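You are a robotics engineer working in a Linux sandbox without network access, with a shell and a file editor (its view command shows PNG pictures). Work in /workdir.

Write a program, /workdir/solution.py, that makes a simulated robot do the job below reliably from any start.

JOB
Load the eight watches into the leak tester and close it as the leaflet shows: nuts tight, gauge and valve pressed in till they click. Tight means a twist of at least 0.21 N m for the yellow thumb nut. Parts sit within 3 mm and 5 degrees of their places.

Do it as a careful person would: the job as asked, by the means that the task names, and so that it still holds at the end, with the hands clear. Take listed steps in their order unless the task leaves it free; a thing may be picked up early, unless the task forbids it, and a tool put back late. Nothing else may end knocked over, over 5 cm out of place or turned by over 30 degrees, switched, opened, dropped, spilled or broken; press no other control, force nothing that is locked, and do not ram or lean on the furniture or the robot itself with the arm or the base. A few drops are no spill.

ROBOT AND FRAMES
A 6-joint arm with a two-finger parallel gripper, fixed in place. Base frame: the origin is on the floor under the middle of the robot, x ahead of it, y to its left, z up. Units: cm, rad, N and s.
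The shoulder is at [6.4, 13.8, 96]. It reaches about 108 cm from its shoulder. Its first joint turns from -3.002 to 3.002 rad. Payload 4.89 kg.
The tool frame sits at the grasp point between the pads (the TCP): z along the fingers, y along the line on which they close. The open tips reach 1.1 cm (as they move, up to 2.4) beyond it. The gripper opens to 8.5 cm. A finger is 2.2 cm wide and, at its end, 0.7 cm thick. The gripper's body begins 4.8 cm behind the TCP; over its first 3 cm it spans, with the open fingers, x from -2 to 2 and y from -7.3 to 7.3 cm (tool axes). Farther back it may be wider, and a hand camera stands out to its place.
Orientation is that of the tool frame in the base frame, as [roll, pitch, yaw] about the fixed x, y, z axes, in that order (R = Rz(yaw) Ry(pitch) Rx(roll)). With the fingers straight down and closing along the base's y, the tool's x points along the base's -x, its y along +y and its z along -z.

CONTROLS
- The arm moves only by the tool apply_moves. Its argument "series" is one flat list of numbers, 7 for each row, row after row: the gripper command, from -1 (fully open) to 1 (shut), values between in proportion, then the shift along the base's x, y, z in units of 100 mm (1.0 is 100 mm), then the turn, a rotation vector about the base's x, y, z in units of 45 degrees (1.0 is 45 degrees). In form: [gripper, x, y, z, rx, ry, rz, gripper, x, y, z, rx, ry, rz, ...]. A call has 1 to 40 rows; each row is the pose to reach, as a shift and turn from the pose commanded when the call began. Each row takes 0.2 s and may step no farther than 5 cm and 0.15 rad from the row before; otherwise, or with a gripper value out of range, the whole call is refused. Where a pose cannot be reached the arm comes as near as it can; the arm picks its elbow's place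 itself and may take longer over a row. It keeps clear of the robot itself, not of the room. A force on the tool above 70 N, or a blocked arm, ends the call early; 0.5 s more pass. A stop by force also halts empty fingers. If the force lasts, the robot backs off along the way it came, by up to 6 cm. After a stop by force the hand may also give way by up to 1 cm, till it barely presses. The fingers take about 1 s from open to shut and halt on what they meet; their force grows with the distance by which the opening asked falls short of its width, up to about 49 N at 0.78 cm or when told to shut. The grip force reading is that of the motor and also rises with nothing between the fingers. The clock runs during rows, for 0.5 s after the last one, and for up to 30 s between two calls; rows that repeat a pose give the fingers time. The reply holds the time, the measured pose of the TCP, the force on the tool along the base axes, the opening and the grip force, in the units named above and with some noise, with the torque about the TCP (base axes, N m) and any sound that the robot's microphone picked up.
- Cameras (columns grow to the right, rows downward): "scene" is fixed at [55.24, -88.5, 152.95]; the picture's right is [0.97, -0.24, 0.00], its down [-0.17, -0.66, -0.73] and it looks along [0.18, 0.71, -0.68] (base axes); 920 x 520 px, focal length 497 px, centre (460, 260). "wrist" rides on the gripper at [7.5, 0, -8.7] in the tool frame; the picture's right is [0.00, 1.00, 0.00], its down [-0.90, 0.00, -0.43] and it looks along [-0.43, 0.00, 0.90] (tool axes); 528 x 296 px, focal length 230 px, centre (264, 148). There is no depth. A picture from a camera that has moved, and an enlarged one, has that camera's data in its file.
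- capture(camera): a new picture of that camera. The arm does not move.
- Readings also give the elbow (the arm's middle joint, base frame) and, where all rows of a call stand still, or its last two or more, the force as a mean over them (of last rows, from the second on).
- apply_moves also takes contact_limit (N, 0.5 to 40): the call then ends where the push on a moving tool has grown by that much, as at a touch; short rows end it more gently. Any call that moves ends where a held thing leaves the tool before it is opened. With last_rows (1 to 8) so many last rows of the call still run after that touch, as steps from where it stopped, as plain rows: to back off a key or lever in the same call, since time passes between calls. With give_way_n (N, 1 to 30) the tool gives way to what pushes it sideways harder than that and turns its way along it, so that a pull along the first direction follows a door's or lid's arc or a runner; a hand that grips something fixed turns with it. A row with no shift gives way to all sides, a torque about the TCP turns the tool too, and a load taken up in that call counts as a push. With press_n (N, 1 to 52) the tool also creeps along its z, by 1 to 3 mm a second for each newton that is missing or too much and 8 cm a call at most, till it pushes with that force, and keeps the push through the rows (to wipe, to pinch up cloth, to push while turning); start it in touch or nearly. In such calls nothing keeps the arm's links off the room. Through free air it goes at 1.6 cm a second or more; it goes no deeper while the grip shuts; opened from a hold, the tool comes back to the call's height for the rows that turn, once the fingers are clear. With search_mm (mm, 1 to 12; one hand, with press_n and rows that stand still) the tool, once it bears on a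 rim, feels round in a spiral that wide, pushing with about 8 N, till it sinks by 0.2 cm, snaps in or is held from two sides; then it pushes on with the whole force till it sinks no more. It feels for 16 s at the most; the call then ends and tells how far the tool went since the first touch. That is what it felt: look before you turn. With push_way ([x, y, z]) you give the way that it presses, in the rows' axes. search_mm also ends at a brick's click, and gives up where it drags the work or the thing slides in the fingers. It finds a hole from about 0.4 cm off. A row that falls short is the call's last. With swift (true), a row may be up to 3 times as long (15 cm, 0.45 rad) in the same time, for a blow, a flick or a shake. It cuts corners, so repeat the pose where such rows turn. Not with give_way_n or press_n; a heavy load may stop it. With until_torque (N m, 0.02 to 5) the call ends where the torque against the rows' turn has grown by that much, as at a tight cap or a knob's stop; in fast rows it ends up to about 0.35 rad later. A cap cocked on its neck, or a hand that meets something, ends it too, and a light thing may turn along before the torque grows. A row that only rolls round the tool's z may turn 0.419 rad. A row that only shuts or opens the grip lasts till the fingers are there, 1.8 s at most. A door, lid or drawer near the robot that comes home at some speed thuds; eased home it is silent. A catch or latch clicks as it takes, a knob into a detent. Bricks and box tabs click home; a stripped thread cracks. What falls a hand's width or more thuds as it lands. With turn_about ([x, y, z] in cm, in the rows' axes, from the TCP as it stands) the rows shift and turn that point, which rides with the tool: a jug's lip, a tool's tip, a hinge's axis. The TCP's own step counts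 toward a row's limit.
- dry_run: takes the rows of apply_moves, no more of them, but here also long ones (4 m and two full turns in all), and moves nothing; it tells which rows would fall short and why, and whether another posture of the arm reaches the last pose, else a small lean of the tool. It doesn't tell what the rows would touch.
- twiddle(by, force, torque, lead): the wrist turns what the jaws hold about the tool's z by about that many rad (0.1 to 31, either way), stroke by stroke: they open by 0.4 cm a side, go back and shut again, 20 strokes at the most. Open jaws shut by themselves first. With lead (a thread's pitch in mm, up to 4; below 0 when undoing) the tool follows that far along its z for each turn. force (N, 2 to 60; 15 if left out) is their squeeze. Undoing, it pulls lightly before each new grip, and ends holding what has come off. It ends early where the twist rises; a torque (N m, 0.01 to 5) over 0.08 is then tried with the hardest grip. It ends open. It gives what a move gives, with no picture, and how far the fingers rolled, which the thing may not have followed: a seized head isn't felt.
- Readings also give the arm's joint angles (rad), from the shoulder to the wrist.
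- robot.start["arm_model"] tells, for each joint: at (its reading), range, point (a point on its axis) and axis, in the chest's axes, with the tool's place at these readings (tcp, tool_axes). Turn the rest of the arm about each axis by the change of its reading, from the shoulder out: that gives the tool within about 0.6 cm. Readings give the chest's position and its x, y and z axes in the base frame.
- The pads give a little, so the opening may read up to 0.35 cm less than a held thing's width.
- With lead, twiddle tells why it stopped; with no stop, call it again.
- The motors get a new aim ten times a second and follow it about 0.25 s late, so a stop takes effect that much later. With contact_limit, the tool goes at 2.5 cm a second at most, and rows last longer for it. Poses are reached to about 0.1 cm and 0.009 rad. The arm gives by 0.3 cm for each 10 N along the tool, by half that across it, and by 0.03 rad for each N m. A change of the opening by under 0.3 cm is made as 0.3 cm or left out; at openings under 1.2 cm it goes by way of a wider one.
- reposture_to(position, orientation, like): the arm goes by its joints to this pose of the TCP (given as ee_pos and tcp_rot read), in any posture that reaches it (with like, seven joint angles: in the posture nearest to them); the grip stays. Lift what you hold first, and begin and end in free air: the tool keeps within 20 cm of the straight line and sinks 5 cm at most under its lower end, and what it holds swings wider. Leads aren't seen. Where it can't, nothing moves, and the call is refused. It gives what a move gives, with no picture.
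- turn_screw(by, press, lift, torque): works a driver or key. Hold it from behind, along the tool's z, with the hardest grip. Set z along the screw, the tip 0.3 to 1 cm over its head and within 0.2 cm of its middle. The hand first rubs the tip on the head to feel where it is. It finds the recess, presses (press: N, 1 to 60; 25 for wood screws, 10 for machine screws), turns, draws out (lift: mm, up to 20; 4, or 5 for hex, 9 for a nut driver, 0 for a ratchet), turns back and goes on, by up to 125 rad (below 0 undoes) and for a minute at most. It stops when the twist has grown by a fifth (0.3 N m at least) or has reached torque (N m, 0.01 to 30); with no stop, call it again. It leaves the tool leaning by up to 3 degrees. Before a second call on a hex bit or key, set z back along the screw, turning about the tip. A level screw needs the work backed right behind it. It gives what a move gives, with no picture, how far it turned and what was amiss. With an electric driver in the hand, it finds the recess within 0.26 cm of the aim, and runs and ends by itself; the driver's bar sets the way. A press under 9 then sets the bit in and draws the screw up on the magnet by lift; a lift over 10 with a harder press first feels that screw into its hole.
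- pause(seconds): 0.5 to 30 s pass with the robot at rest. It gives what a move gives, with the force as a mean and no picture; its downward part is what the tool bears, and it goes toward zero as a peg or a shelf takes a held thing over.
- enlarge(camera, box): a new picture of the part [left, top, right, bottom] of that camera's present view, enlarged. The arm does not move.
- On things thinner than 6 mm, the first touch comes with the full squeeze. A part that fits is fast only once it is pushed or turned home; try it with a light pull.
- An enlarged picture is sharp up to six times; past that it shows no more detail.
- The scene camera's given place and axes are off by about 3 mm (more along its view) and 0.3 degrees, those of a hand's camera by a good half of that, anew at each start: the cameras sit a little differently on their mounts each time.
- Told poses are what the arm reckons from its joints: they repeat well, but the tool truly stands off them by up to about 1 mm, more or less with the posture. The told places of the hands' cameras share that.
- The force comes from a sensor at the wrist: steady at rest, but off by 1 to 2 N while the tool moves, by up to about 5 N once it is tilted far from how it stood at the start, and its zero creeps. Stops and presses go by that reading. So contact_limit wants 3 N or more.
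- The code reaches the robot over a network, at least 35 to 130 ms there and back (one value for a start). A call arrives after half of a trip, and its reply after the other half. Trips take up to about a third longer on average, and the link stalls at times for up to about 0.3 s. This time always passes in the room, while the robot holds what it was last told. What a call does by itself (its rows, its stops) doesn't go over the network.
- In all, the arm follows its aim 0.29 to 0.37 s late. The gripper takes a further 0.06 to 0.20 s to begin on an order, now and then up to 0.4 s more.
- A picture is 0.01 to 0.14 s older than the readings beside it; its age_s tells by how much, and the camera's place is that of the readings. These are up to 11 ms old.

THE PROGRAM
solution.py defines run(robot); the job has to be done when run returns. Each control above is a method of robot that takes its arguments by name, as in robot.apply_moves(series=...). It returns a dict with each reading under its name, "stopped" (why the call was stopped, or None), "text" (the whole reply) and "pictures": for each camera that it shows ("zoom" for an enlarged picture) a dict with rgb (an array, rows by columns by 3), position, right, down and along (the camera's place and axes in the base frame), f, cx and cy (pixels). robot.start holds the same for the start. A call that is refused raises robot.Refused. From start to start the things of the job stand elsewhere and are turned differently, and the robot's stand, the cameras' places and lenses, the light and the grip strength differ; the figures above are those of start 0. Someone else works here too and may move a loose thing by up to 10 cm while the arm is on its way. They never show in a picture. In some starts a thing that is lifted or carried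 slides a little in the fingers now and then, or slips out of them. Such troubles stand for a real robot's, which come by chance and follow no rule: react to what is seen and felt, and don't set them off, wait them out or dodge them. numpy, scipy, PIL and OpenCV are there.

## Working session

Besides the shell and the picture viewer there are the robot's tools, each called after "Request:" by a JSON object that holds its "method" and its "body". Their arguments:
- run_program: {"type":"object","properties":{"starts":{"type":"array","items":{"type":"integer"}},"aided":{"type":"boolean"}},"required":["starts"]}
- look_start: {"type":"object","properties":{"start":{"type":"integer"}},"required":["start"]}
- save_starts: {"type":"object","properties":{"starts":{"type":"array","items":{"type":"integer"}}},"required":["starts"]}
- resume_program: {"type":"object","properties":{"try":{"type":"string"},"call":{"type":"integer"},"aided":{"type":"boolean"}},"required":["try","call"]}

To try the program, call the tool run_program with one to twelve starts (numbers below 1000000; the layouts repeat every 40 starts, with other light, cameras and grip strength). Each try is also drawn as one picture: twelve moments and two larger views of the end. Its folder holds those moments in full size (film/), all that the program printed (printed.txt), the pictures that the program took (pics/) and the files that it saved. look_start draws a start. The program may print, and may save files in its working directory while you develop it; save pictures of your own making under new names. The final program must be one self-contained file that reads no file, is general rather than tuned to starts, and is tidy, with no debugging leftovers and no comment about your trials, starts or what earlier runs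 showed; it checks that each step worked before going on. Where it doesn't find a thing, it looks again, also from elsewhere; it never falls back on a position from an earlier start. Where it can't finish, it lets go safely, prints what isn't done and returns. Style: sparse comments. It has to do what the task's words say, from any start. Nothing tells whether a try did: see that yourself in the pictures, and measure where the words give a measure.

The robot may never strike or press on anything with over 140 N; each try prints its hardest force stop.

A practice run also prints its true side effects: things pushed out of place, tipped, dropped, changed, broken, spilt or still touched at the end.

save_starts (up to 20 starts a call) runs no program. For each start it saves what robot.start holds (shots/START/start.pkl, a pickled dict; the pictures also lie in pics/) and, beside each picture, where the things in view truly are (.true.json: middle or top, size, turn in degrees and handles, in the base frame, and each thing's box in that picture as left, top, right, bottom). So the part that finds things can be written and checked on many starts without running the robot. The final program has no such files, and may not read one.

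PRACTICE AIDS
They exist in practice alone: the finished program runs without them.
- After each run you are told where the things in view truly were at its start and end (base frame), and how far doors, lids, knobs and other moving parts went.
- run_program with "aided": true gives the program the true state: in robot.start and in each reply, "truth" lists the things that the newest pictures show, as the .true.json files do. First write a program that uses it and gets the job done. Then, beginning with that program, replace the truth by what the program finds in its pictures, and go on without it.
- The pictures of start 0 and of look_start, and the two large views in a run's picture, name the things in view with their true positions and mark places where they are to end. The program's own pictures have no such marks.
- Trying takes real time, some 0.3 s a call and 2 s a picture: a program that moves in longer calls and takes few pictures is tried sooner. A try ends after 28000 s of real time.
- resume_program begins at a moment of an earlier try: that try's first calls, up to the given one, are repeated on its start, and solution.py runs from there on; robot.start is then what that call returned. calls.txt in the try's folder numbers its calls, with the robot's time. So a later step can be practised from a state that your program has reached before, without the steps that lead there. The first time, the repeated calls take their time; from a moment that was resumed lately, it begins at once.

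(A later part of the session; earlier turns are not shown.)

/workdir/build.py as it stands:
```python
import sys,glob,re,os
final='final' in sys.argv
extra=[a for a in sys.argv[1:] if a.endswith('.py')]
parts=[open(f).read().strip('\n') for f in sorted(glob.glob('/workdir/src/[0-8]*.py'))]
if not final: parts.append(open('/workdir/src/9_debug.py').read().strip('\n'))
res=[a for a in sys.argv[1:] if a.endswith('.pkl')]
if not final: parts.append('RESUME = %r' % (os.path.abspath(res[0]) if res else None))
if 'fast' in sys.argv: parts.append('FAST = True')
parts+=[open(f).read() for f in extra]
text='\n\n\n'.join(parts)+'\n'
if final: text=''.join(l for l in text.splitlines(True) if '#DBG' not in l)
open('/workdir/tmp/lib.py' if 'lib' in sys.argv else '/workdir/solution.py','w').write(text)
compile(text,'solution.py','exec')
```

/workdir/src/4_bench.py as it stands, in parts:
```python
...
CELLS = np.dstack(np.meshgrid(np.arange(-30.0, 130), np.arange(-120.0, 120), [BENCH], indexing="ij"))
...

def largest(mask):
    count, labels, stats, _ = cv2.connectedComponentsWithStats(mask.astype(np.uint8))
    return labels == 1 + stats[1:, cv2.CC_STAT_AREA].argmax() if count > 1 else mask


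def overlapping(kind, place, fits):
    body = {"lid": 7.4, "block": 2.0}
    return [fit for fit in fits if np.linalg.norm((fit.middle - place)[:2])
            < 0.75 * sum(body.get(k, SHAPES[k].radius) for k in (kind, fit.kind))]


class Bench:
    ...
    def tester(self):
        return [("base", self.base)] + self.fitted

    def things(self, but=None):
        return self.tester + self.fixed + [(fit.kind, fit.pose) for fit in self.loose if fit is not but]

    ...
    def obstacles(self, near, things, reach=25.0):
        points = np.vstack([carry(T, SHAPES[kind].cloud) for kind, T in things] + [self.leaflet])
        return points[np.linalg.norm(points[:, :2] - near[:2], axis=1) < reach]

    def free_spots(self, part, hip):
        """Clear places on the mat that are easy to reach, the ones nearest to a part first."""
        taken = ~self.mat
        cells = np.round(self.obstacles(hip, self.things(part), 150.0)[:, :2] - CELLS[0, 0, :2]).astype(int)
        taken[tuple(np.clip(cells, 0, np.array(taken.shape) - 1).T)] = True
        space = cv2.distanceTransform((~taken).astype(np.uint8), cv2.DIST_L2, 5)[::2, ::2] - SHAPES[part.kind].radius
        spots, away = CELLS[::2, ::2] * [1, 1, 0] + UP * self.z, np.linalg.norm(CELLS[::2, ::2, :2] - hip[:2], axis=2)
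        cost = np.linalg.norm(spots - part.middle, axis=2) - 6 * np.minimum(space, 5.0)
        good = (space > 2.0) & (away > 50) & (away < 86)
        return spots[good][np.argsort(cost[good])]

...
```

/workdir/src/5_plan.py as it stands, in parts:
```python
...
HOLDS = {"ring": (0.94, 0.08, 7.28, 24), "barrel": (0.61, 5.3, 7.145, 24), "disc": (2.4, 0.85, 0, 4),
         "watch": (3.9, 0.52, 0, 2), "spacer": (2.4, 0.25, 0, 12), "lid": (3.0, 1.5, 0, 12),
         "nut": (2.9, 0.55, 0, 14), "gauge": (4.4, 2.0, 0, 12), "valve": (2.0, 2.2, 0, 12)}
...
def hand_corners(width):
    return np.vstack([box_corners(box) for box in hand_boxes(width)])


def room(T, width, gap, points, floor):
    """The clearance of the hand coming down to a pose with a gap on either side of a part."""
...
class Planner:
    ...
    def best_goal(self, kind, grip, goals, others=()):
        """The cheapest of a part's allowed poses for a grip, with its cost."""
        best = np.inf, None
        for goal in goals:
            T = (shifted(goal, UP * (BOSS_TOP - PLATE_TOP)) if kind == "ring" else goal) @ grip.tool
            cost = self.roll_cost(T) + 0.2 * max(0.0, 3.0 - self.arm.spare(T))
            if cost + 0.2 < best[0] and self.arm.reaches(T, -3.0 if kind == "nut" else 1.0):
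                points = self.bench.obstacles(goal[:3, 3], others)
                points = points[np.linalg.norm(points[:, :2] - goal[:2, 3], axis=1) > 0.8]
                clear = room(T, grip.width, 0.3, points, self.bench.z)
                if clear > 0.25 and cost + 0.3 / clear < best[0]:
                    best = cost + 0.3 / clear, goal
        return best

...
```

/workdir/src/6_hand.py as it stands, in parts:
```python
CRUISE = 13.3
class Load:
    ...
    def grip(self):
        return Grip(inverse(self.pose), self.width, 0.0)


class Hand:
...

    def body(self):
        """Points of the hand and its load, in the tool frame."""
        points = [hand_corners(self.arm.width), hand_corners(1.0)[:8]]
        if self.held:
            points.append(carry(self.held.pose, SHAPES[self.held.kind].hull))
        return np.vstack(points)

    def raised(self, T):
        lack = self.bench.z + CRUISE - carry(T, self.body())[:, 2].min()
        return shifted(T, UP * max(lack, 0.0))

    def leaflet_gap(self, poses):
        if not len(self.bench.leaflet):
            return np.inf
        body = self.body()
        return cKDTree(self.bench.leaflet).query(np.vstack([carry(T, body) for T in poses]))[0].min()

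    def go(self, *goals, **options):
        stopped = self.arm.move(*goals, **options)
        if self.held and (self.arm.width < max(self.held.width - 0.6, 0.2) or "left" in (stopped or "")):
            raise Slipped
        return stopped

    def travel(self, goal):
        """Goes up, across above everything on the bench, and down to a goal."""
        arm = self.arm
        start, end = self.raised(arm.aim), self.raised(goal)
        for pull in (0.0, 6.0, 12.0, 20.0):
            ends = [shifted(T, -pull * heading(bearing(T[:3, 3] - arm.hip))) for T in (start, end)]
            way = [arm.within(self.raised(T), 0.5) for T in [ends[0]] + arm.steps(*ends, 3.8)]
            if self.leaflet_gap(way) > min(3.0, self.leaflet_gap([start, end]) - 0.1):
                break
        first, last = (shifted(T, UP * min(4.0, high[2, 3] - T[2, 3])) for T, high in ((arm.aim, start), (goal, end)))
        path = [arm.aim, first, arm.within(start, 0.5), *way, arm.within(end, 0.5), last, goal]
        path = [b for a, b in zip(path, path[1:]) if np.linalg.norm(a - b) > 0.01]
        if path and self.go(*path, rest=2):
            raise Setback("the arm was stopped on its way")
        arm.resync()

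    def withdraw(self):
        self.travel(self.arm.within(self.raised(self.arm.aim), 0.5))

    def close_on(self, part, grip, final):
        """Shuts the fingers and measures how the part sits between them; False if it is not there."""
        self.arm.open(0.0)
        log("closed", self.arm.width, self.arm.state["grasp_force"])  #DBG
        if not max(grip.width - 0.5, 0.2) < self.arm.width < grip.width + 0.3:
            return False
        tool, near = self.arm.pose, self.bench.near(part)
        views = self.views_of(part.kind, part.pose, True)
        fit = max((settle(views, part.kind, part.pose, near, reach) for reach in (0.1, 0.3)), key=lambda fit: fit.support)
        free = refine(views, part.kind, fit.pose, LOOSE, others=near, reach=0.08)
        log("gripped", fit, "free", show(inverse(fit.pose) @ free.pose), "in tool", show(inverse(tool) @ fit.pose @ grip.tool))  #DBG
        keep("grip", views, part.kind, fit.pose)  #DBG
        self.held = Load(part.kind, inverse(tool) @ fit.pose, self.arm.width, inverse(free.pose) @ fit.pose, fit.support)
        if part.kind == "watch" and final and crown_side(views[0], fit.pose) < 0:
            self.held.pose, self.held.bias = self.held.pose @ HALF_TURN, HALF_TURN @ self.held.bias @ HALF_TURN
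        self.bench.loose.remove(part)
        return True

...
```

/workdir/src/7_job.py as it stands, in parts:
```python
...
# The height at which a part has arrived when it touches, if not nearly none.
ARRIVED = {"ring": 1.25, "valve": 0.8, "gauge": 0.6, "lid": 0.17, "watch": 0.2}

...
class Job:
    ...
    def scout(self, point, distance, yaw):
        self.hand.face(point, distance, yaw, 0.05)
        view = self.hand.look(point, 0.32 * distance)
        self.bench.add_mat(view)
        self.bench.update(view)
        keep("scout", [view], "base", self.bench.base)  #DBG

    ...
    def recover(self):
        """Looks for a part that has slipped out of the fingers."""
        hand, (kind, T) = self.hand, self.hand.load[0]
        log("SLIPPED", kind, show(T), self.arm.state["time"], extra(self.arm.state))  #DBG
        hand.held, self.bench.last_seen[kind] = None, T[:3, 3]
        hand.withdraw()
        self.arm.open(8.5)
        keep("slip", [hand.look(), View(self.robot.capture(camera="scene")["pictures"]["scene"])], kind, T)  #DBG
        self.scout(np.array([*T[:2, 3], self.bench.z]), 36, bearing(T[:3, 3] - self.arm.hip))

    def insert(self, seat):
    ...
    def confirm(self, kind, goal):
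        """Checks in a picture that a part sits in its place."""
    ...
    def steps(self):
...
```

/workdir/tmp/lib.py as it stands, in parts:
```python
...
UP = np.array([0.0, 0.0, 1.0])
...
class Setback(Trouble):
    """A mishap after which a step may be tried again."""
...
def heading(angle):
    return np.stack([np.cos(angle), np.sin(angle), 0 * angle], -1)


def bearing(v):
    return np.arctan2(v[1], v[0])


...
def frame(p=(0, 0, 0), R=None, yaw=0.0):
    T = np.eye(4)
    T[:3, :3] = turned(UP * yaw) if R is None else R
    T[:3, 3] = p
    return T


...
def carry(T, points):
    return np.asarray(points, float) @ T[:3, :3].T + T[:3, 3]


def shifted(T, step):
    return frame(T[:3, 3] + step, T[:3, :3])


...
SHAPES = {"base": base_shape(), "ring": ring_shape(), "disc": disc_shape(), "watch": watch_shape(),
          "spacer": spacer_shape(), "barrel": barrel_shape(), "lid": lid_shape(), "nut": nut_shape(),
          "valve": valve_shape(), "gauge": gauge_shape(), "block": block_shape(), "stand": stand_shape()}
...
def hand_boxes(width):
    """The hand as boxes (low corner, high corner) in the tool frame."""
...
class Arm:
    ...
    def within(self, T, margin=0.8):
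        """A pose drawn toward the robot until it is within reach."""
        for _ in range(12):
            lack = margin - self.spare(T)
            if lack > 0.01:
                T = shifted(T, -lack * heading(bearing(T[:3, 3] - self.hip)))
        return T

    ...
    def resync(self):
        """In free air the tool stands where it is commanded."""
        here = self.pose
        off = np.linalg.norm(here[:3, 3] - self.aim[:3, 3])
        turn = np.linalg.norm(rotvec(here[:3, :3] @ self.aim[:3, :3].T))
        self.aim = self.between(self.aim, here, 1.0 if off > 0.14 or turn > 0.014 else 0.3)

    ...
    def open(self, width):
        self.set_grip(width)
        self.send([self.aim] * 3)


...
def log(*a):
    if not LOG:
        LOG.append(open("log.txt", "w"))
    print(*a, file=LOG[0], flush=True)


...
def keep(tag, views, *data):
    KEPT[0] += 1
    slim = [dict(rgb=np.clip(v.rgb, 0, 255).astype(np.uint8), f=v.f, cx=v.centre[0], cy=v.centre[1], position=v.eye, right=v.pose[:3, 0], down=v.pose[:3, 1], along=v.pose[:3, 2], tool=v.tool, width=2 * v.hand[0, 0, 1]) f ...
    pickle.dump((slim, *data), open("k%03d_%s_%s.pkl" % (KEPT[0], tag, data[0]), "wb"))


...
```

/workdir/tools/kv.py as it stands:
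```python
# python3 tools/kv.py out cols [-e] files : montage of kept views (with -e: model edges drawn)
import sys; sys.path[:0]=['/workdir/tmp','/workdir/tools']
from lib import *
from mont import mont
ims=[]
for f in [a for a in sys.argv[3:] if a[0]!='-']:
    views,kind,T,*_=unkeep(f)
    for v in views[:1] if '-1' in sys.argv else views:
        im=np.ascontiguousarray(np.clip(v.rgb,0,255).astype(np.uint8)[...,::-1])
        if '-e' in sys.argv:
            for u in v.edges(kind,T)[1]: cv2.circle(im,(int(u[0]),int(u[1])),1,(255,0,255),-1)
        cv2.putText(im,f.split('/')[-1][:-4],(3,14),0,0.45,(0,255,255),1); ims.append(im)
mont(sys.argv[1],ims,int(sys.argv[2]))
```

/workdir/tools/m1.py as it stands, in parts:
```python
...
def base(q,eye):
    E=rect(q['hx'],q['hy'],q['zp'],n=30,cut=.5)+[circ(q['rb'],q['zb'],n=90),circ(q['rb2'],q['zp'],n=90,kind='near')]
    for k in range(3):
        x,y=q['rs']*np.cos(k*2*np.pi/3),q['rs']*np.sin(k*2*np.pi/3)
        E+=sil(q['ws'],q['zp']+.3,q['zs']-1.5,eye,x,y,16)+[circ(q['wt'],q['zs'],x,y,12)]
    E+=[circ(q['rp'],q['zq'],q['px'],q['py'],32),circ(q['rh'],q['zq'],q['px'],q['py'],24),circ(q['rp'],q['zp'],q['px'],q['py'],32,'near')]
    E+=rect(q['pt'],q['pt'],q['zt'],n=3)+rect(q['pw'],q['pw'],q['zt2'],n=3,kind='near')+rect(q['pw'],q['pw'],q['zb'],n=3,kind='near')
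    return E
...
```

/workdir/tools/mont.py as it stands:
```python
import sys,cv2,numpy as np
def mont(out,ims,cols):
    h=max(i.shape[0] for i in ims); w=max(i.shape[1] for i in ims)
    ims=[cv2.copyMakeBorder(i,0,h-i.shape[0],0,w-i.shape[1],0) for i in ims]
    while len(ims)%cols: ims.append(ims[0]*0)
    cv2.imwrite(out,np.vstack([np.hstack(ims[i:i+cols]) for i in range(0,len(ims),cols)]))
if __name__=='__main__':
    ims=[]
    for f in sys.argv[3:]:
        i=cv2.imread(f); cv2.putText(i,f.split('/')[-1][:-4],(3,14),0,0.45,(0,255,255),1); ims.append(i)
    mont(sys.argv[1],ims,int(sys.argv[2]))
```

View /workdir/tmp/a.png

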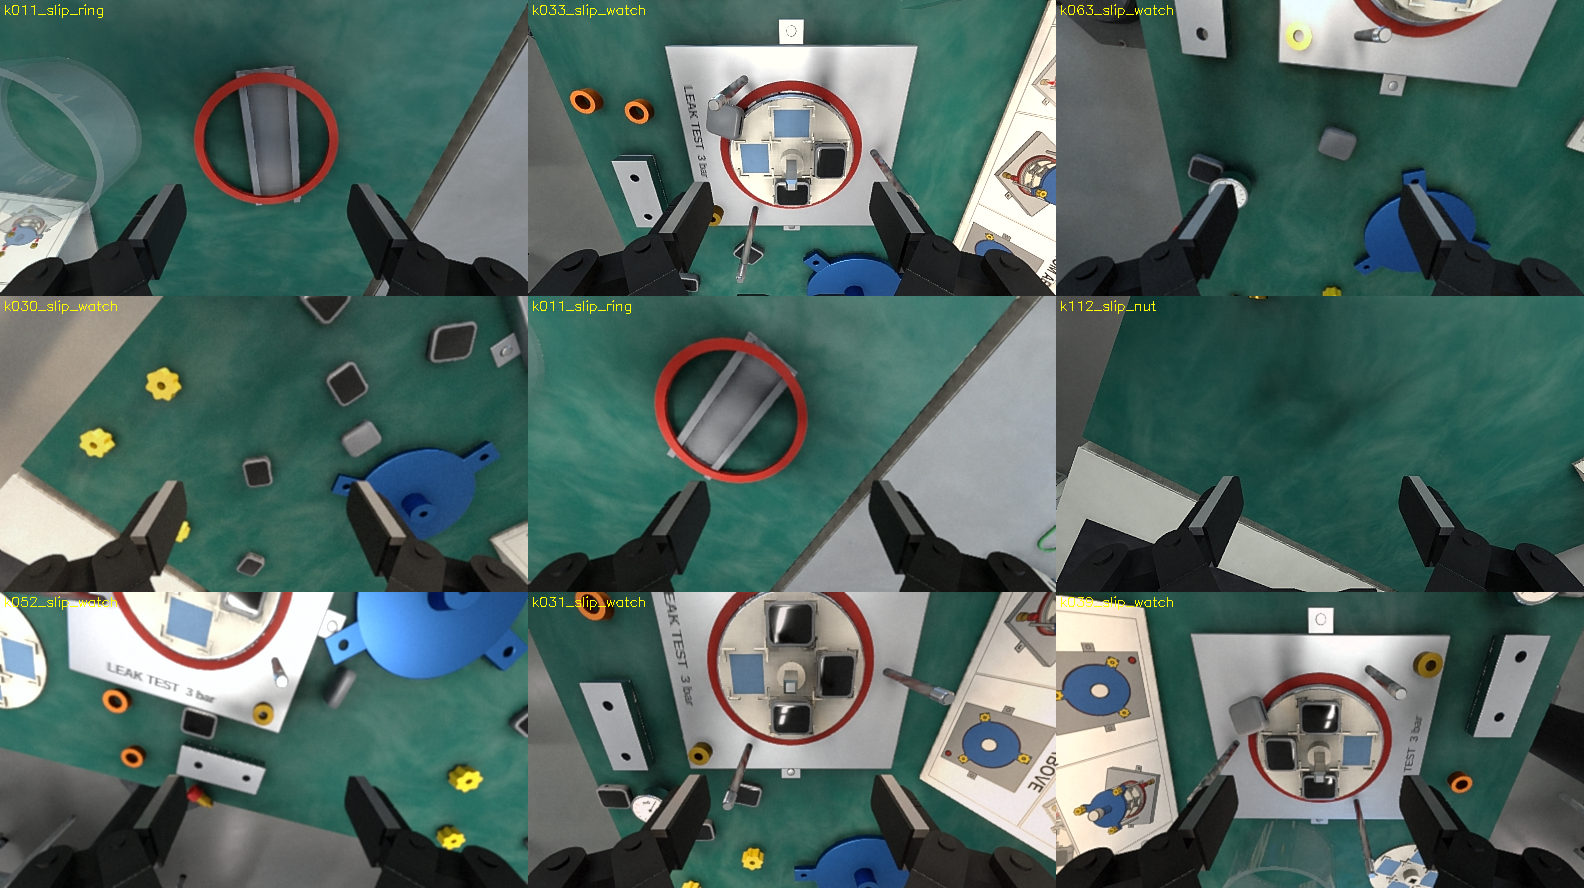

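```bash
cd /workdir && for s in 8 11; do sed -n '/^map/,/^=====/p' runs/015_start$s/log.txt | grep -E "gauge|valve"; done; echo; grep -v "^  move" runs/015_start14/log.txt | sed -n '/===== lid/,/===== nuts/p' | cut -c1-150 | head -12;  grep -v "^  move" runs/015_start5/log.txt | grep -B4 -A5 "STUCK disc" | cut -c1-150; python3 tools/kv.py tmp/a.png 3 -e $(ls runs/015_start14/k*grip_lid.pkl | head -1) $(ls runs/015_start14/k*hand_lid.pkl | head -1)
```

```text
   gauge[102.15 2.94 74.35 y-3.3 t53.2] s0.42 c1.00 n65 r0.65 
   valve[58.40 -51.93 74.60 y120.2 t82.4] s0.43 c0.93 n91 r0.69 
   gauge[96.85 -42.14 74.21 y1.3 t46.7] s0.53 c1.00 n45 r0.79 
   valve[53.00 -60.36 74.56 y102.0 t81.8] s0.57 c0.67 n92 r0.71 

===== lid call 264 time 449.4 cpu 18

plan lid[82.39 -26.93 73.99 y51.0 t0.1] s0.99 c1.00 n168 final tool [82.39 -26.94 77.85 y111.0 t179.9] cost 0.44 0.8 goal [70.96 -3.46 82.59 y120.0 t0
forget valve[67.12 -45.23 74.51 y150.4 t80.8] s0.87 c0.91 n120
close lid[82.41 -26.95 73.98 y50.9 t0.1] s0.95 c1.00 n318 planned [82.39 -26.93 73.99 y51.0 t0.1]
closed 2.88 41.9
gripped lid[82.47 -26.89 74.00 y51.0 t0.1] s0.93 c1.00 n215 free [-0.01 0.00 0.01 y0.0 t0.2] in tool [0.04 0.04 -0.05 y-0.2 t0.3]
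in hand lid[71.04 -3.42 85.62 y120.2 t0.7] s0.38 c1.00 n213 same 0.23 of 0.93 change [-0.00 -0.05 -0.04 y0.5 t0.4] SLID
in hand lid[71.10 -3.46 85.61 y121.3 t0.5] s0.39 c1.00 n214 same 0.33 of 0.93 change [-0.03 -0.06 -0.03 y1.1 t0.1] SLID
in hand lid[70.97 -3.48 85.67 y120.1 t0.3] s0.42 c1.00 n214 same 0.39 of 0.93 change [-0.02 -0.01 -0.00 y-0.1 t0.3] 
lowered [0.00 -0.00 2.21 y0.2 t0.2] [-0.1, -0.2, -4.3]
FELT 2.0154946934698756 [-0.22 -0.05 2.02 y0.1 t0.1]
closed 2.41 36.4
gripped disc[67.37 24.92 73.98 y71.5 t0.1] s0.93 c1.00 n200 free [-0.00 0.00 0.01 y-0.0 t0.1] in tool [-0.01 -0.05 -0.05 y0.2 t0.2]
in hand disc[80.97 -13.49 82.99 y89.8 t0.4] s0.86 c1.00 n197 same 0.86 of 0.93 change [-0.00 -0.00 -0.00 y-0.0 t0.0] 
lowered [0.01 -0.05 0.28 y0.3 t0.2] [-0.3, 0.0, 0.1]
STUCK disc 0.2779662954807236
in hand disc[80.99 -13.47 82.77 y85.9 t0.2] s0.89 c1.00 n195 same 0.31 of 0.93 change [-0.00 -0.01 -0.20 y-4.3 t0.3] SLID
in hand disc[80.97 -13.46 83.02 y89.8 t0.2] s0.88 c1.00 n195 same 0.87 of 0.93 change [0.00 0.00 -0.00 y-0.0 t0.0] 
lowered [0.07 -0.02 0.04 y-0.0 t0.1] [0.1, -0.7, 0.0]
placed disc[80.95 -13.46 76.78 y89.7 t0.2] s0.94 c1.00 n235 [0.04 0.03 0.04 y-0.2 t0.2]
```

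View /workdir/tmp/a.png

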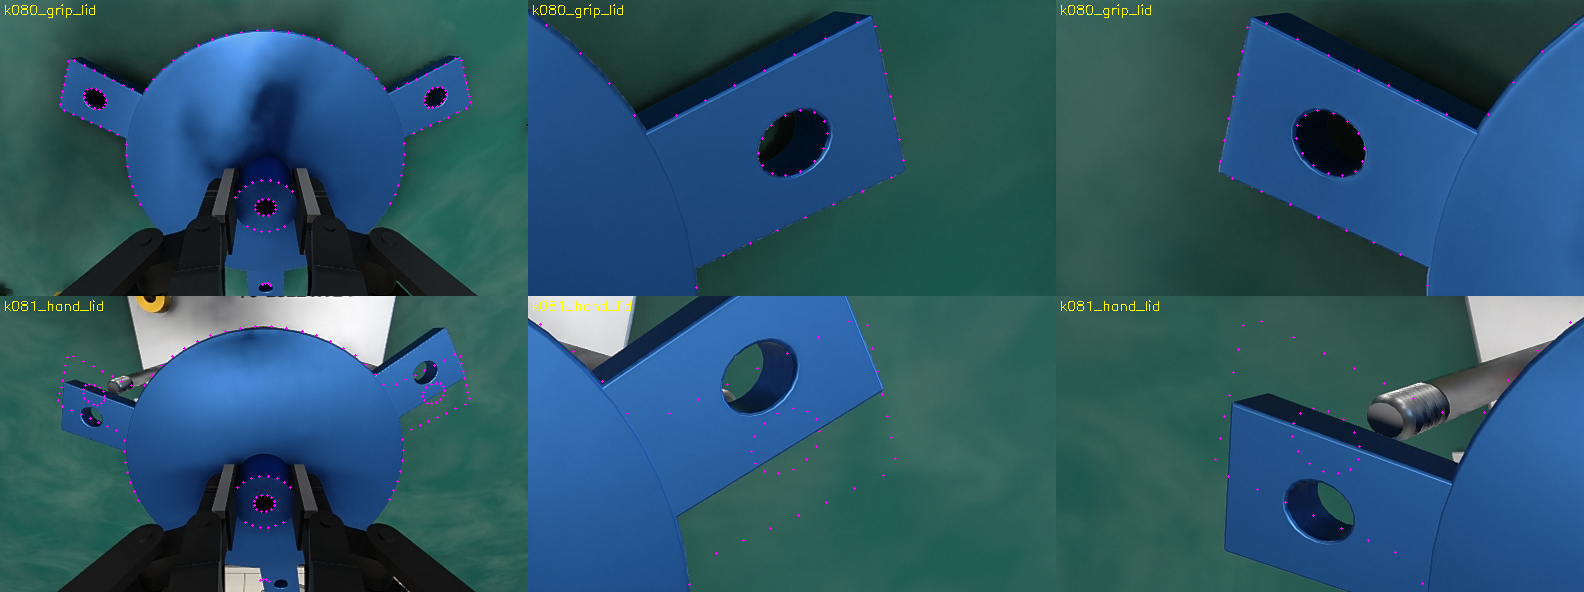

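```bash
cd /workdir
python3 - <<'E'
p='src/4_bench.py'; s=open(p).read()
s=s.replace('''    def free_spots(self''','''    def relief(self):
        """The height to stay above at each half centimetre, with a margin around every thing."""
        points = self.obstacles(self.base[:3, 3], self.things(), 200.0)
        heights = np.full(np.array(self.mat.shape) * 2, self.z + 3.5, np.float32)
        np.maximum.at(heights, cells_of(points, 2), points[:, 2])
        return cv2.dilate(heights, cv2.getStructuringElement(cv2.MORPH_ELLIPSE, (7, 7)))

    def free_spots(self''')
s=s.replace('''        cells = np.round(self.obstacles(hip, self.things(part), 150.0)[:, :2] - CELLS[0, 0, :2]).astype(int)
        taken[tuple(np.clip(cells, 0, np.array(taken.shape) - 1).T)] = True
''','''        taken[cells_of(self.obstacles(hip, self.things(part), 150.0))] = True
''')
s=s.replace('''def largest(mask):''','''def cells_of(points, fine=1):
    cells = np.round((points[:, :2] - CELLS[0, 0, :2]) * fine).astype(int)
    return tuple(np.clip(cells, 0, np.array(CELLS.shape[:2]) * fine - 1).T)


def largest(mask):''')
s=s.replace('''body = {"lid": 7.4, "block": 2.0}''','''body = {"lid": 7.4, "block": 2.0, "gauge": 1.0, "watch": 1.9}''')
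open(p,'w').write(s)

p='src/6_hand.py'; s=open(p).read()
a=s.index('    def body(self):'); b=s.index('    def leaflet_gap')
s=s[:a]+'''    def body(self):
        """Points of the hand and its load, in the tool frame."""
        points = [hand_corners(1.0)[:8]]
        for box in hand_boxes(self.arm.width):
            axes = [np.linspace(low, high, int((high - low) / 1.6) + 2) for low, high in box.T]
            points.append(np.stack(np.meshgrid(*axes), -1).reshape(-1, 3))
        if self.held:
            points.append(carry(self.held.pose, SHAPES[self.held.kind].cloud))
        return np.vstack(points)

    def raised(self, T):
        lack = self.bench.z + CRUISE - carry(T, self.body())[:, 2].min()
        return shifted(T, UP * max(lack, 0.0))

    def over_all(self, way):
        """A way with one rise and one fall that keeps a load clear of all that is known."""
        relief, body = self.bench.relief(), self.body()
        need = np.array([T[2, 3] + np.clip((relief[cells_of(P, 2)] + 1.5 - P[:, 2]).max(), 0, self.raised(T)[2, 3] - T[2, 3])
                         for T in way for P in [carry(T, body)]])
        need = np.max([need, np.append(need[1:], 0), np.append(0, need[:-1])], axis=0)
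        need = np.minimum(np.maximum.accumulate(need), np.maximum.accumulate(need[::-1])[::-1])
        return [shifted(T, UP * (z - T[2, 3])) for T, z in zip(way, need)]

'''+s[b:]
a=s.index('    def travel(self, goal):'); b=s.index('    def withdraw')
s=s[:a]+'''    def travel(self, goal):
        """Goes up, across above everything on the bench, and down to a goal."""
        arm = self.arm
        for pull in (0.0, 6.0, 12.0, 20.0):
            ends = [shifted(T, -pull * heading(bearing(T[:3, 3] - arm.hip))) for T in (arm.aim, goal)]
            way = [arm.aim] + arm.steps(arm.aim, ends[0], 2.0) + arm.steps(*ends, 2.0 if self.held else 3.8) + arm.steps(ends[1], goal, 2.0)
            way = [arm.within(T, 0.5) for T in (self.over_all(way) if self.held else map(self.raised, way))]
            if self.leaflet_gap(way) > min(3.0, self.leaflet_gap([way[0], way[-1]]) - 0.1):
                break
        first, last = (shifted(T, UP * min(4.0, high[2, 3] - T[2, 3])) for T, high in ((arm.aim, way[0]), (goal, way[-1])))
        path = [arm.aim, first, *way, last, goal]
        path = [b for a, b in zip(path, path[1:]) if np.linalg.norm(a - b) > 0.01]
        if path and self.go(*path, rest=2, pace=2.5 if self.held else 4.0):
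            raise Setback("the arm was stopped on its way")
        arm.resync()

'''+s[b:]
s=s.replace('''        self.arm.open(0.0)
''','''        self.arm.open(grip.width - 0.3 if part.kind in ("watch", "spacer", "nut") else 0.0)
''')
open(p,'w').write(s)
p='src/5_plan.py'; s=open(p).read()
s=s.replace('"watch": (3.9, 0.52, 0, 2)','"watch": (3.9, 0.2, 0, 2)')
s=s.replace('''clear = room(T, grip.width, 0.3, points, self.bench.z)''','''clear = room(shifted(T, UP * 0.3 * (kind == "watch")), grip.width, 0.3, points, self.bench.z)''')
open(p,'w').write(s)
p='src/7_job.py'; s=open(p).read()
s=s.replace('"watch": 0.2}','"watch": 0.32}')
s=s.replace('''        keep("slip", [hand''','''        self.robot.truth = []  #DBG
        keep("slip", [hand''')
s=s.replace('''kind, T)  #DBG
        self.scout(''','''kind, T)  #DBG
        log("TRUTH", [(t["centre"], t["yaw"], t["tilt"]) for t in self.robot.truth if kind in t["name"] and (t["tilt"] or np.linalg.norm(np.array(t["centre"][:2]) - T[:2, 3]) < 8)])  #DBG
        self.scout(''')
open(p,'w').write(s)
E
cat > tmp/stop.py <<'E'
_steps = Job.steps
Job.steps = lambda self: _steps(self)[:6]
E
python3 build.py fast tmp/stop.py
```

```text
(no output)
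```

Request:
{"method": "run_program", "body": {"starts": [1,6,9,12,17], "aided": true}}

```text
start 1: the program ran to its end; ended at 515 s after 292 calls; force stops 0; side effects: none; picture: runs/016_start1/film.png
truly, at the start (base frame, cm): red sealing ring middle [91.2, 28.4, 75.5], turned 10.0 degrees; clear pressure barrel middle [98.4, 8.4, 77.5], turned -96.0 degrees; blue pressure lid middle [94.8, -52.0, 75.7], turned -83.0 degrees; carousel disc middle [70.6, 28.4, 74.8], turned 8.0 degrees; orange spacer middle [82.6, 4.5, 74.6], turned -83.0 degrees; sealed grey watch middle [72.7, -29.8, 74.5], turned -94.0 degrees; sealed grey watch middle [68.3, -39.1, 74.5], turned -115.0 degrees; sealed grey watch middle [65.0, -56.8, 74.5], turned 76.0 degrees; sealed grey watch middle [66.5, -47.5, 74.5], turned 91.0 degrees; carousel disc middle [71.2, 9.0, 74.8], turned 158.0 degrees; orange spacer middle [68.8, -6.4, 74.6], turned 84.0 degrees; sealed grey watch middle [77.2, -57.1, 74.5], turned 155.0 degrees; sealed grey watch middle [74.4, -36.6, 74.5], turned -88.0 degrees; sealed grey watch middle [75.9, -68.8, 74.5], turned -70.0 degrees; sealed grey watch middle [77.4, -49.9, 74.5], turned -71.0 degrees; yellow thumb nut middle [75.8, -42.9, 74.9], turned -61.0 degrees
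truly, at the end (base frame, cm): red sealing ring middle [86.1, -13.5, 75.8], turned -21.0 degrees; clear pressure barrel middle [98.4, 8.4, 77.5], turned -96.0 degrees; blue pressure lid middle [94.8, -52.0, 75.7], turned -83.0 degrees; carousel disc middle [86.0, -13.6, 77.6], turned 0.0 degrees; orange spacer middle [82.6, 4.5, 74.6], turned -83.0 degrees; sealed grey watch middle [89.9, -13.7, 80.5], turned -2.0 degrees; sealed grey watch middle [82.1, -13.6, 77.7], turned -180.0 degrees; sealed grey watch middle [82.2, -13.4, 80.5], turned 178.0 degrees; carousel disc middle [86.0, -13.5, 80.4], turned 178.0 degrees; sealed grey watch middle [86.0, -9.7, 77.7], turned 90.0 degrees; sealed grey watch middle [86.1, -9.7, 80.5], turned 88.0 degrees; sealed grey watch middle [85.9, -17.4, 80.5], turned -92.0 degrees; yellow thumb nut middle [75.8, -42.9, 74.9], turned -61.0 degrees; yellow thumb nut middle [64.9, -67.2, 74.9], turned -74.0 degrees; yellow thumb nut middle [90.8, -30.6, 74.9], turned -57.0 degrees; pressure gauge middle [80.0, -36.2, 75.8], turned -156.0 degrees

start 6: the program ran to its end; ended at 491 s after 274 calls; force stops 0; side effects: none; picture: runs/016_start6/film.png
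truly, at the start (base frame, cm): red sealing ring middle [86.9, 24.5, 75.5], turned 1.0 degrees; clear pressure barrel middle [81.0, 1.7, 77.5], turned 2.0 degrees; blue pressure lid middle [85.6, -48.7, 75.7], turned 92.0 degrees; carousel disc middle [65.5, 24.5, 74.8], turned -176.0 degrees; orange spacer middle [61.1, -7.7, 74.6], turned 6.0 degrees; sealed grey watch middle [53.4, -34.3, 74.5], turned 88.0 degrees; sealed grey watch middle [55.6, -44.1, 74.5], turned -109.0 degrees; sealed grey watch middle [58.4, -68.0, 74.5], turned -86.0 degrees; sealed grey watch middle [74.3, -63.0, 74.5], turned 74.0 degrees; carousel disc middle [61.6, 4.9, 74.8], turned 69.0 degrees; orange spacer middle [58.6, -12.9, 74.6], turned -41.0 degrees; sealed grey watch middle [70.2, -33.7, 74.5], turned -106.0 degrees; sealed grey watch middle [63.4, -40.1, 74.5], turned -88.0 degrees; sealed grey watch middle [58.4, -62.0, 74.5], turned -173.0 degrees; sealed grey watch middle [70.3, -53.4, 74.5], turned -65.0 degrees; yellow thumb nut middle [65.6, -65.0, 74.9], turned -104.0 degrees
truly, at the end (base frame, cm): red sealing ring middle [76.0, -18.4, 75.8], turned -28.0 degrees; clear pressure barrel middle [81.0, 1.7, 77.5], turned 2.0 degrees; blue pressure lid middle [85.6, -48.7, 75.7], turned 92.0 degrees; carousel disc middle [76.0, -18.4, 77.6], turned -180.0 degrees; sealed grey watch middle [76.0, -14.5, 80.5], turned 91.0 degrees; sealed grey watch middle [79.9, -18.3, 80.5], turned 0.0 degrees; sealed grey watch middle [76.0, -22.4, 80.5], turned -89.0 degrees; carousel disc middle [76.0, -18.4, 80.4], turned 91.0 degrees; orange spacer middle [58.6, -12.9, 74.6], turned -41.0 degrees; sealed grey watch middle [76.0, -14.5, 77.7], turned 90.0 degrees; sealed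 grey watch middle [72.1, -18.4, 77.7], turned -179.0 degrees; sealed grey watch middle [72.2, -18.5, 80.5], turned -179.0 degrees; yellow thumb nut middle [65.6, -65.0, 74.9], turned -104.0 degrees; yellow thumb nut middle [59.8, -52.9, 74.9], turned 38.0 degrees; yellow thumb nut middle [70.4, -45.2, 74.9], turned -45.0 degrees; pressure gauge middle [59.6, -33.8, 75.8], turned -171.0 degrees

start 9: the program ran to its end; ended at 555 s after 326 calls; force stops 0; side effects: none; picture: runs/016_start9/film.png
truly, at the start (base frame, cm): red sealing ring middle [86.9, 23.3, 75.5], turned 17.0 degrees; clear pressure barrel middle [85.5, 4.2, 77.5], turned 87.0 degrees; blue pressure lid middle [86.0, -40.1, 75.7], turned 166.0 degrees; carousel disc middle [66.7, 22.4, 74.8], turned -36.0 degrees; orange spacer middle [67.1, -11.8, 74.6], turned -64.0 degrees; sealed grey watch middle [65.5, -33.8, 74.5], turned -107.0 degrees; sealed grey watch middle [62.5, -40.8, 74.5], turned -132.0 degrees; sealed grey watch middle [79.7, -56.1, 74.5], turned -105.0 degrees; sealed grey watch middle [87.3, -57.9, 74.5], turned -177.0 degrees; carousel disc middle [68.3, 2.0, 74.8], turned -91.0 degrees; orange spacer middle [60.6, -14.0, 74.6], turned 36.0 degrees; sealed grey watch middle [67.4, -20.7, 74.5], turned 1.0 degrees; sealed grey watch middle [69.7, -44.0, 74.5], turned -73.0 degrees; sealed grey watch middle [64.6, -72.8, 74.5], turned -121.0 degrees; sealed grey watch middle [69.6, -59.8, 74.5], turned -73.0 degrees; yellow thumb nut middle [61.5, -58.5, 74.9], turned 91.0 degrees
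truly, at the end (base frame, cm): red sealing ring middle [81.0, -18.4, 75.8], turned -13.0 degrees; clear pressure barrel middle [85.5, 4.2, 77.5], turned 87.0 degrees; blue pressure lid middle [86.0, -40.1, 75.7], turned 166.0 degrees; carousel disc middle [81.1, -18.5, 80.4], turned -91.0 degrees; orange spacer middle [67.1, -11.8, 74.6], turned -64.0 degrees; sealed grey watch middle [77.2, -18.4, 80.5], turned 179.0 degrees; sealed grey watch middle [81.0, -14.5, 80.5], turned 89.0 degrees; carousel disc middle [81.0, -18.5, 77.6], turned -90.0 degrees; sealed grey watch middle [85.0, -18.5, 80.5], turned 0.0 degrees; sealed grey watch middle [80.9, -22.4, 80.5], turned -91.0 degrees; yellow thumb nut middle [61.5, -58.5, 74.9], turned 91.0 degrees; yellow thumb nut middle [85.2, -66.9, 74.9], turned -106.0 degrees; yellow thumb nut middle [70.7, -53.5, 74.9], turned 98.0 degrees; pressure gauge middle [61.2, -46.1, 75.8], turned -163.0 degrees; red relief valve middle [57.0, -23.1, 74.9], turned -125.0 degrees; fitting holder middle [62.5, -24.5, 74.9], turned -90.0 degrees

start 12: the program ran to its end; ended at 454 s after 259 calls; force stops 0; side effects: none; picture: runs/016_start12/film.png
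truly, at the start (base frame, cm): red sealing ring middle [88.7, 38.4, 75.5], turned -1.0 degrees; clear pressure barrel middle [91.2, 18.6, 77.5], turned -73.0 degrees; blue pressure lid middle [88.5, -33.8, 75.7], turned 19.0 degrees; carousel disc middle [65.1, 48.7, 74.8], turned 77.0 degrees; orange spacer middle [65.5, 30.8, 74.6], turned -30.0 degrees; sealed grey watch middle [61.9, -20.3, 74.5], turned -98.0 degrees; sealed grey watch middle [60.7, -27.8, 74.5], turned -109.0 degrees; sealed grey watch middle [61.5, -35.9, 74.5], turned -102.0 degrees; sealed grey watch middle [64.4, -46.3, 74.5], turned 130.0 degrees; carousel disc middle [72.0, 19.8, 74.8], turned -180.0 degrees; orange spacer middle [61.3, 2.2, 74.6], turned -53.0 degrees; sealed grey watch middle [69.2, -18.5, 74.5], turned -94.0 degrees; sealed grey watch middle [70.1, -25.5, 74.5], turned -81.0 degrees; sealed grey watch middle [68.3, -34.1, 74.5], turned -84.0 degrees; sealed grey watch middle [72.0, -41.3, 74.5], turned -120.0 degrees; yellow thumb nut middle [67.0, -60.3, 74.9], turned 172.0 degrees
truly, at the end (base frame, cm): red sealing ring middle [81.0, -3.4, 75.8], turned -46.0 degrees; clear pressure barrel middle [91.2, 18.6, 77.5], turned -73.0 degrees; blue pressure lid middle [88.5, -33.8, 75.7], turned 19.0 degrees; carousel disc middle [81.0, -3.6, 80.4], turned 90.0 degrees; sealed grey watch middle [81.1, 0.3, 80.5], turned 91.0 degrees; sealed grey watch middle [77.2, -3.6, 80.5], turned -180.0 degrees; carousel disc middle [81.0, -3.5, 77.6], turned 180.0 degrees; orange spacer middle [61.3, 2.2, 74.6], turned -53.0 degrees; sealed grey watch middle [77.1, -3.5, 77.8], turned 180.0 degrees; sealed grey watch middle [81.1, -7.4, 80.5], turned -90.0 degrees; sealed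 grey watch middle [85.0, -3.5, 80.5], turned 0.0 degrees; sealed grey watch middle [81.0, 0.4, 77.7], turned 90.0 degrees; yellow thumb nut middle [67.0, -60.3, 74.9], turned 172.0 degrees; yellow thumb nut middle [78.8, -49.9, 74.9], turned 129.0 degrees; yellow thumb nut middle [62.5, -53.9, 74.9], turned 153.0 degrees; pressure gauge middle [65.2, -29.2, 75.5], turned -90.0 degrees

start 17: the program ran to its end; ended at 484 s after 281 calls; force stops 0; side effects: none; picture: runs/016_start17/film.png
truly, at the start (base frame, cm): red sealing ring middle [80.8, 28.9, 75.5], turned 7.0 degrees; clear pressure barrel middle [89.9, 8.4, 77.5], turned -104.0 degrees; blue pressure lid middle [86.5, -39.4, 75.7], turned 5.0 degrees; carousel disc middle [62.8, 29.5, 74.8], turned -83.0 degrees; orange spacer middle [57.5, -9.7, 74.6], turned 115.0 degrees; sealed grey watch middle [54.2, -28.8, 74.5], turned 14.0 degrees; sealed grey watch middle [60.5, -36.9, 74.5], turned -81.0 degrees; sealed grey watch middle [54.8, -39.5, 74.5], turned -84.0 degrees; sealed grey watch middle [62.0, -56.9, 74.5], turned -24.0 degrees; carousel disc middle [63.4, 8.8, 74.8], turned -87.0 degrees; orange spacer middle [62.8, -11.2, 74.6], turned 26.0 degrees; sealed grey watch middle [71.5, -29.8, 74.5], turned -33.0 degrees; sealed grey watch middle [82.7, -65.4, 74.5], turned -161.0 degrees; sealed grey watch middle [63.2, -43.1, 74.5], turned -97.0 degrees; sealed grey watch middle [70.6, -53.4, 74.5], turned -121.0 degrees; yellow thumb nut middle [70.3, -67.9, 74.9], turned 81.0 degrees
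truly, at the end (base frame, cm): red sealing ring middle [76.1, -13.4, 75.8], turned -23.0 degrees; clear pressure barrel middle [89.9, 8.4, 77.5], turned -104.0 degrees; blue pressure lid middle [86.5, -39.4, 75.7], turned 5.0 degrees; carousel disc middle [76.0, -13.5, 77.6], turned -90.0 degrees; sealed grey watch middle [72.1, -13.5, 77.7], turned 180.0 degrees; sealed grey watch middle [76.1, -17.4, 80.5], turned -89.0 degrees; sealed grey watch middle [72.2, -13.6, 80.5], turned -179.0 degrees; sealed grey watch middle [76.1, -9.6, 77.7], turned 90.0 degrees; carousel disc middle [76.0, -13.5, 80.4], turned -89.0 degrees; orange spacer middle [62.8, -11.2, 74.6], turned 26.0 degrees; sealed grey watch middle [79.9, -13.5, 80.5], turned 0.0 degrees; sealed grey watch middle [75.9, -9.6, 80.5], turned 90.0 degrees; yellow thumb nut middle [70.3, -67.9, 74.9], turned 81.0 degrees; yellow thumb nut middle [55.7, -64.5, 74.9], turned -127.0 degrees; yellow thumb nut middle [56.4, -53.6, 74.9], turned 83.0 degrees; pressure gauge middle [91.1, -19.2, 76.2], turned 91.0 degrees
```

```bash
cd /workdir; for s in 1 6 9 12 17; do echo "#### $s"; grep -v "^  move" runs/016_start$s/log.txt | grep -E "SL|STUCK|FELT|SETB|SEARCH|not as|TRUTH" | sed -e 's/in hand //; s/| stopped.*//; s/joints allow[^|]*|//' | cut -c1-150 | head -14; done; grep closed runs/016_start1/log.txt | tr '\n' ' '; grep -h "^lowered" runs/016_start6/log.txt | cut -c1-60
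```

```text
#### 1
watch[86.03 -17.41 78.22 y-90.1 t0.4] s0.89 c1.00 n94 same 0.15 of 0.94 change [-0.00 0.00 -0.24 y-0.0 t0.1] SLID
SLIPPED watch [69.77 -36.42 78.96 y-121.6 t0.3] 228.3 
TRUTH [([72.7, -29.8, 74.5], -94.0, 0), ([68.4, -39.2, 74.5], -116.0, 0), ([74.4, -36.6, 74.5], -88.0, 0)]
#### 6
SLIPPED watch [71.08 -49.43 78.93 y-67.8 t0.3] 176.2 
TRUTH [([69.9, -52.5, 74.5], -61.0, 0)]
#### 9
ring[81.00 -18.57 77.63 y-29.7 t0.9] s0.75 c0.90 n111 same 0.64 of 0.87 change [0.02 -0.05 -0.16 y-0.0 t1.1] SLID
SEARCH disc
not as planned watch[87.28 -57.74 73.99 y2.8 t0.1] s0.60 c1.00 n104 False
SLIPPED watch [73.35 -40.61 79.05 y-115.0 t0.2] 513.7 
TRUTH [([72.8, -42.5, 74.5], -137.0, 0)]
watch[81.06 -22.31 80.89 y-89.4 t0.4] s0.77 c1.00 n104 same 0.15 of 0.90 change [0.00 0.00 -0.41 y0.7 t0.5] SLID
#### 12
watch[84.96 -3.50 78.22 y0.0 t0.5] s0.82 c1.00 n94 same 0.22 of 0.97 change [0.01 0.00 -0.28 y-0.0 t0.6] SLID
watch[84.91 -3.41 80.98 y0.4 t0.8] s0.94 c1.00 n100 same 0.21 of 1.00 change [-0.05 -0.00 -0.28 y-0.0 t1.0] SLID
watch[77.12 -3.47 80.90 y179.7 t0.3] s0.93 c1.00 n102 same 0.17 of 0.96 change [0.01 -0.00 -0.34 y0.1 t0.5] SLID
#### 17
ring[75.97 -13.48 77.59 y-30.3 t1.2] s0.72 c0.84 n105 same 0.62 of 0.83 change [0.00 -0.05 -0.13 y-0.6 t1.0] SLID
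SLIPPED watch [64.82 -40.24 78.94 y-87.6 t0.4] 137.5 
TRUTH [([60.5, -36.9, 74.5], -81.0, 0), ([63.1, -43.1, 74.5], -97.0, 0)]
watch[72.11 -13.43 78.15 y179.9 t1.1] s0.88 c1.00 n94 same 0.21 of 0.96 change [0.02 0.01 -0.20 y0.0 t1.1] SLID
watch[72.17 -13.47 80.85 y-179.2 t0.9] s0.86 c1.00 n94 same 0.34 of 0.98 change [-0.04 0.00 -0.33 y0.4 t0.8] SLID
watch[75.94 -9.60 80.77 y90.2 t0.6] s0.86 c1.00 n94 same 0.14 of 0.91 change [-0.02 0.00 -0.38 y-0.2 t0.9] SLID
closed 0.92 46.8 closed 2.4 45.9 closed 3.87 17.4 closed 3.87 17.0 closed 3.87 16.8 closed 3.87 17.4 closed 3.87 16.3 closed 2.24 17.1 closed 2.4 46.6 closed 3.87 17.4 closed 3.87 17.0 closed 3.87 16.7 closed 3.87 16.3 closed 3.28 17.2 closed 3.87 16.4 lowered [0.04 0.01 1.15 y0.2 t0.1] [-0.3, 0.1, 0.7]
lowered [-0.04 0.03 0.04 y-0.1 t0.2] [0.2, -0.1, 1.4]
lowered [0.07 -0.04 0.14 y0.1 t0.1] [0.2, 0.0, 0.3]
lowered [-0.04 -0.01 0.23 y0.0 t0.1] [-0.1, -0.9, 1.5]
lowered [0.03 -0.04 0.17 y-0.1 t0.1] [0.1, -0.4, 1.6]
lowered [0.02 -0.02 0.17 y0.1 t0.3] [0.2, -1.0, 0.7]
lowered [0.04 -0.03 0.01 y0.1 t0.1] [0.0, -1.5, 0.4]
lowered [-0.02 -0.02 0.04 y-0.2 t0.2] [0.4, -0.9, -0.1]
lowered [0.01 0.04 0.02 y0.1 t0.1] [0.2, -1.0, 0.3]
lowered [0.02 -0.01 0.06 y-0.3 t0.1] [-0.1, -0.4, 0.8]
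lowered [0.00 -0.09 0.01 y0.1 t0.2] [0.9, -0.1, 0.6]
lowered [-0.01 -0.01 0.01 y-0.3 t0.2] [-0.6, -0.2, 0.3]
lowered [0.01 0.01 0.08 y0.0 t0.3] [0.0, -0.2, 0.6]
```

```bash
cd /workdir
python3 tools/kv.py tmp/a.png 3 -1 $(ls runs/015_start5/k*examine_nut* runs/015_start5/k*wide_nut* | tail -2) $(ls runs/015_start9/k*examine_watch* runs/015_start17/k*close_watch* | tail -1) $(ls runs/014_start2/k*grip_barrel* runs/014_start2/k*hand_barrel* | head -3) && python3 tools/kv.py tmp/b.png 3 -1 -e $(ls runs/014_start2/k*grip_barrel* runs/014_start2/k*hand_barrel* | head -3) && python3 -c "
import cv2,numpy as np
a=cv2.imread('tmp/a.png');b=cv2.imread('tmp/b.png');cv2.imwrite('tmp/a.png',np.vstack([a,b]))"; grep -v "^  move" runs/016_start9/log.txt | grep -E "forget|SEARCH" | cut -c1-120;  sed -n '/^map/,/^=====/p' runs/016_start9/log.txt | grep -vE "watch|nut"
```

```text
forget disc[66.62 22.40 74.02 y54.4 t0.1] s0.96 c1.00 n200
SEARCH disc
forget valve[55.91 -24.64 74.59 y55.7 t83.0] s0.60 c0.89 n91
forget spacer[67.17 -11.80 74.00 y-0.0 t0.0] s0.78 c1.00 n83
map [80.99 -18.50 74.00 y0.2 t0.0] 
   barrel[85.50 4.22 73.99 y-0.0 t0.1] s0.97 c1.00 n205 r1.27 
   block[62.40 -24.43 74.01 y0.2 t0.0] s0.76 c1.00 n84 r0.98 
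   disc[66.56 22.45 74.00 y54.5 t0.1] s0.96 c1.00 n200 r1.27 
   disc[68.26 2.08 74.00 y-0.1 t0.1] s0.74 c1.00 n200 r1.05 
   gauge[61.16 -46.09 74.00 y-0.0 t0.0] s0.46 c1.00 n121 r0.76 
   lid[86.35 -38.52 73.99 y16.5 t0.0] s0.91 c1.00 n178 r1.17 
   ring[86.83 23.36 75.38 y0.0 t0.8] s0.86 c1.00 n182 r1.15 
   spacer[60.49 -13.95 74.00 y0.0 t0.0] s0.84 c1.00 n81 r1.14 
   spacer[67.05 -11.70 74.00 y0.0 t0.0] s0.78 c1.00 n83 r1.08 
   valve[55.91 -24.64 74.59 y55.7 t83.0] s0.60 c0.89 n91 r0.86 

===== ring call 29 time 49.8 cpu 8
```

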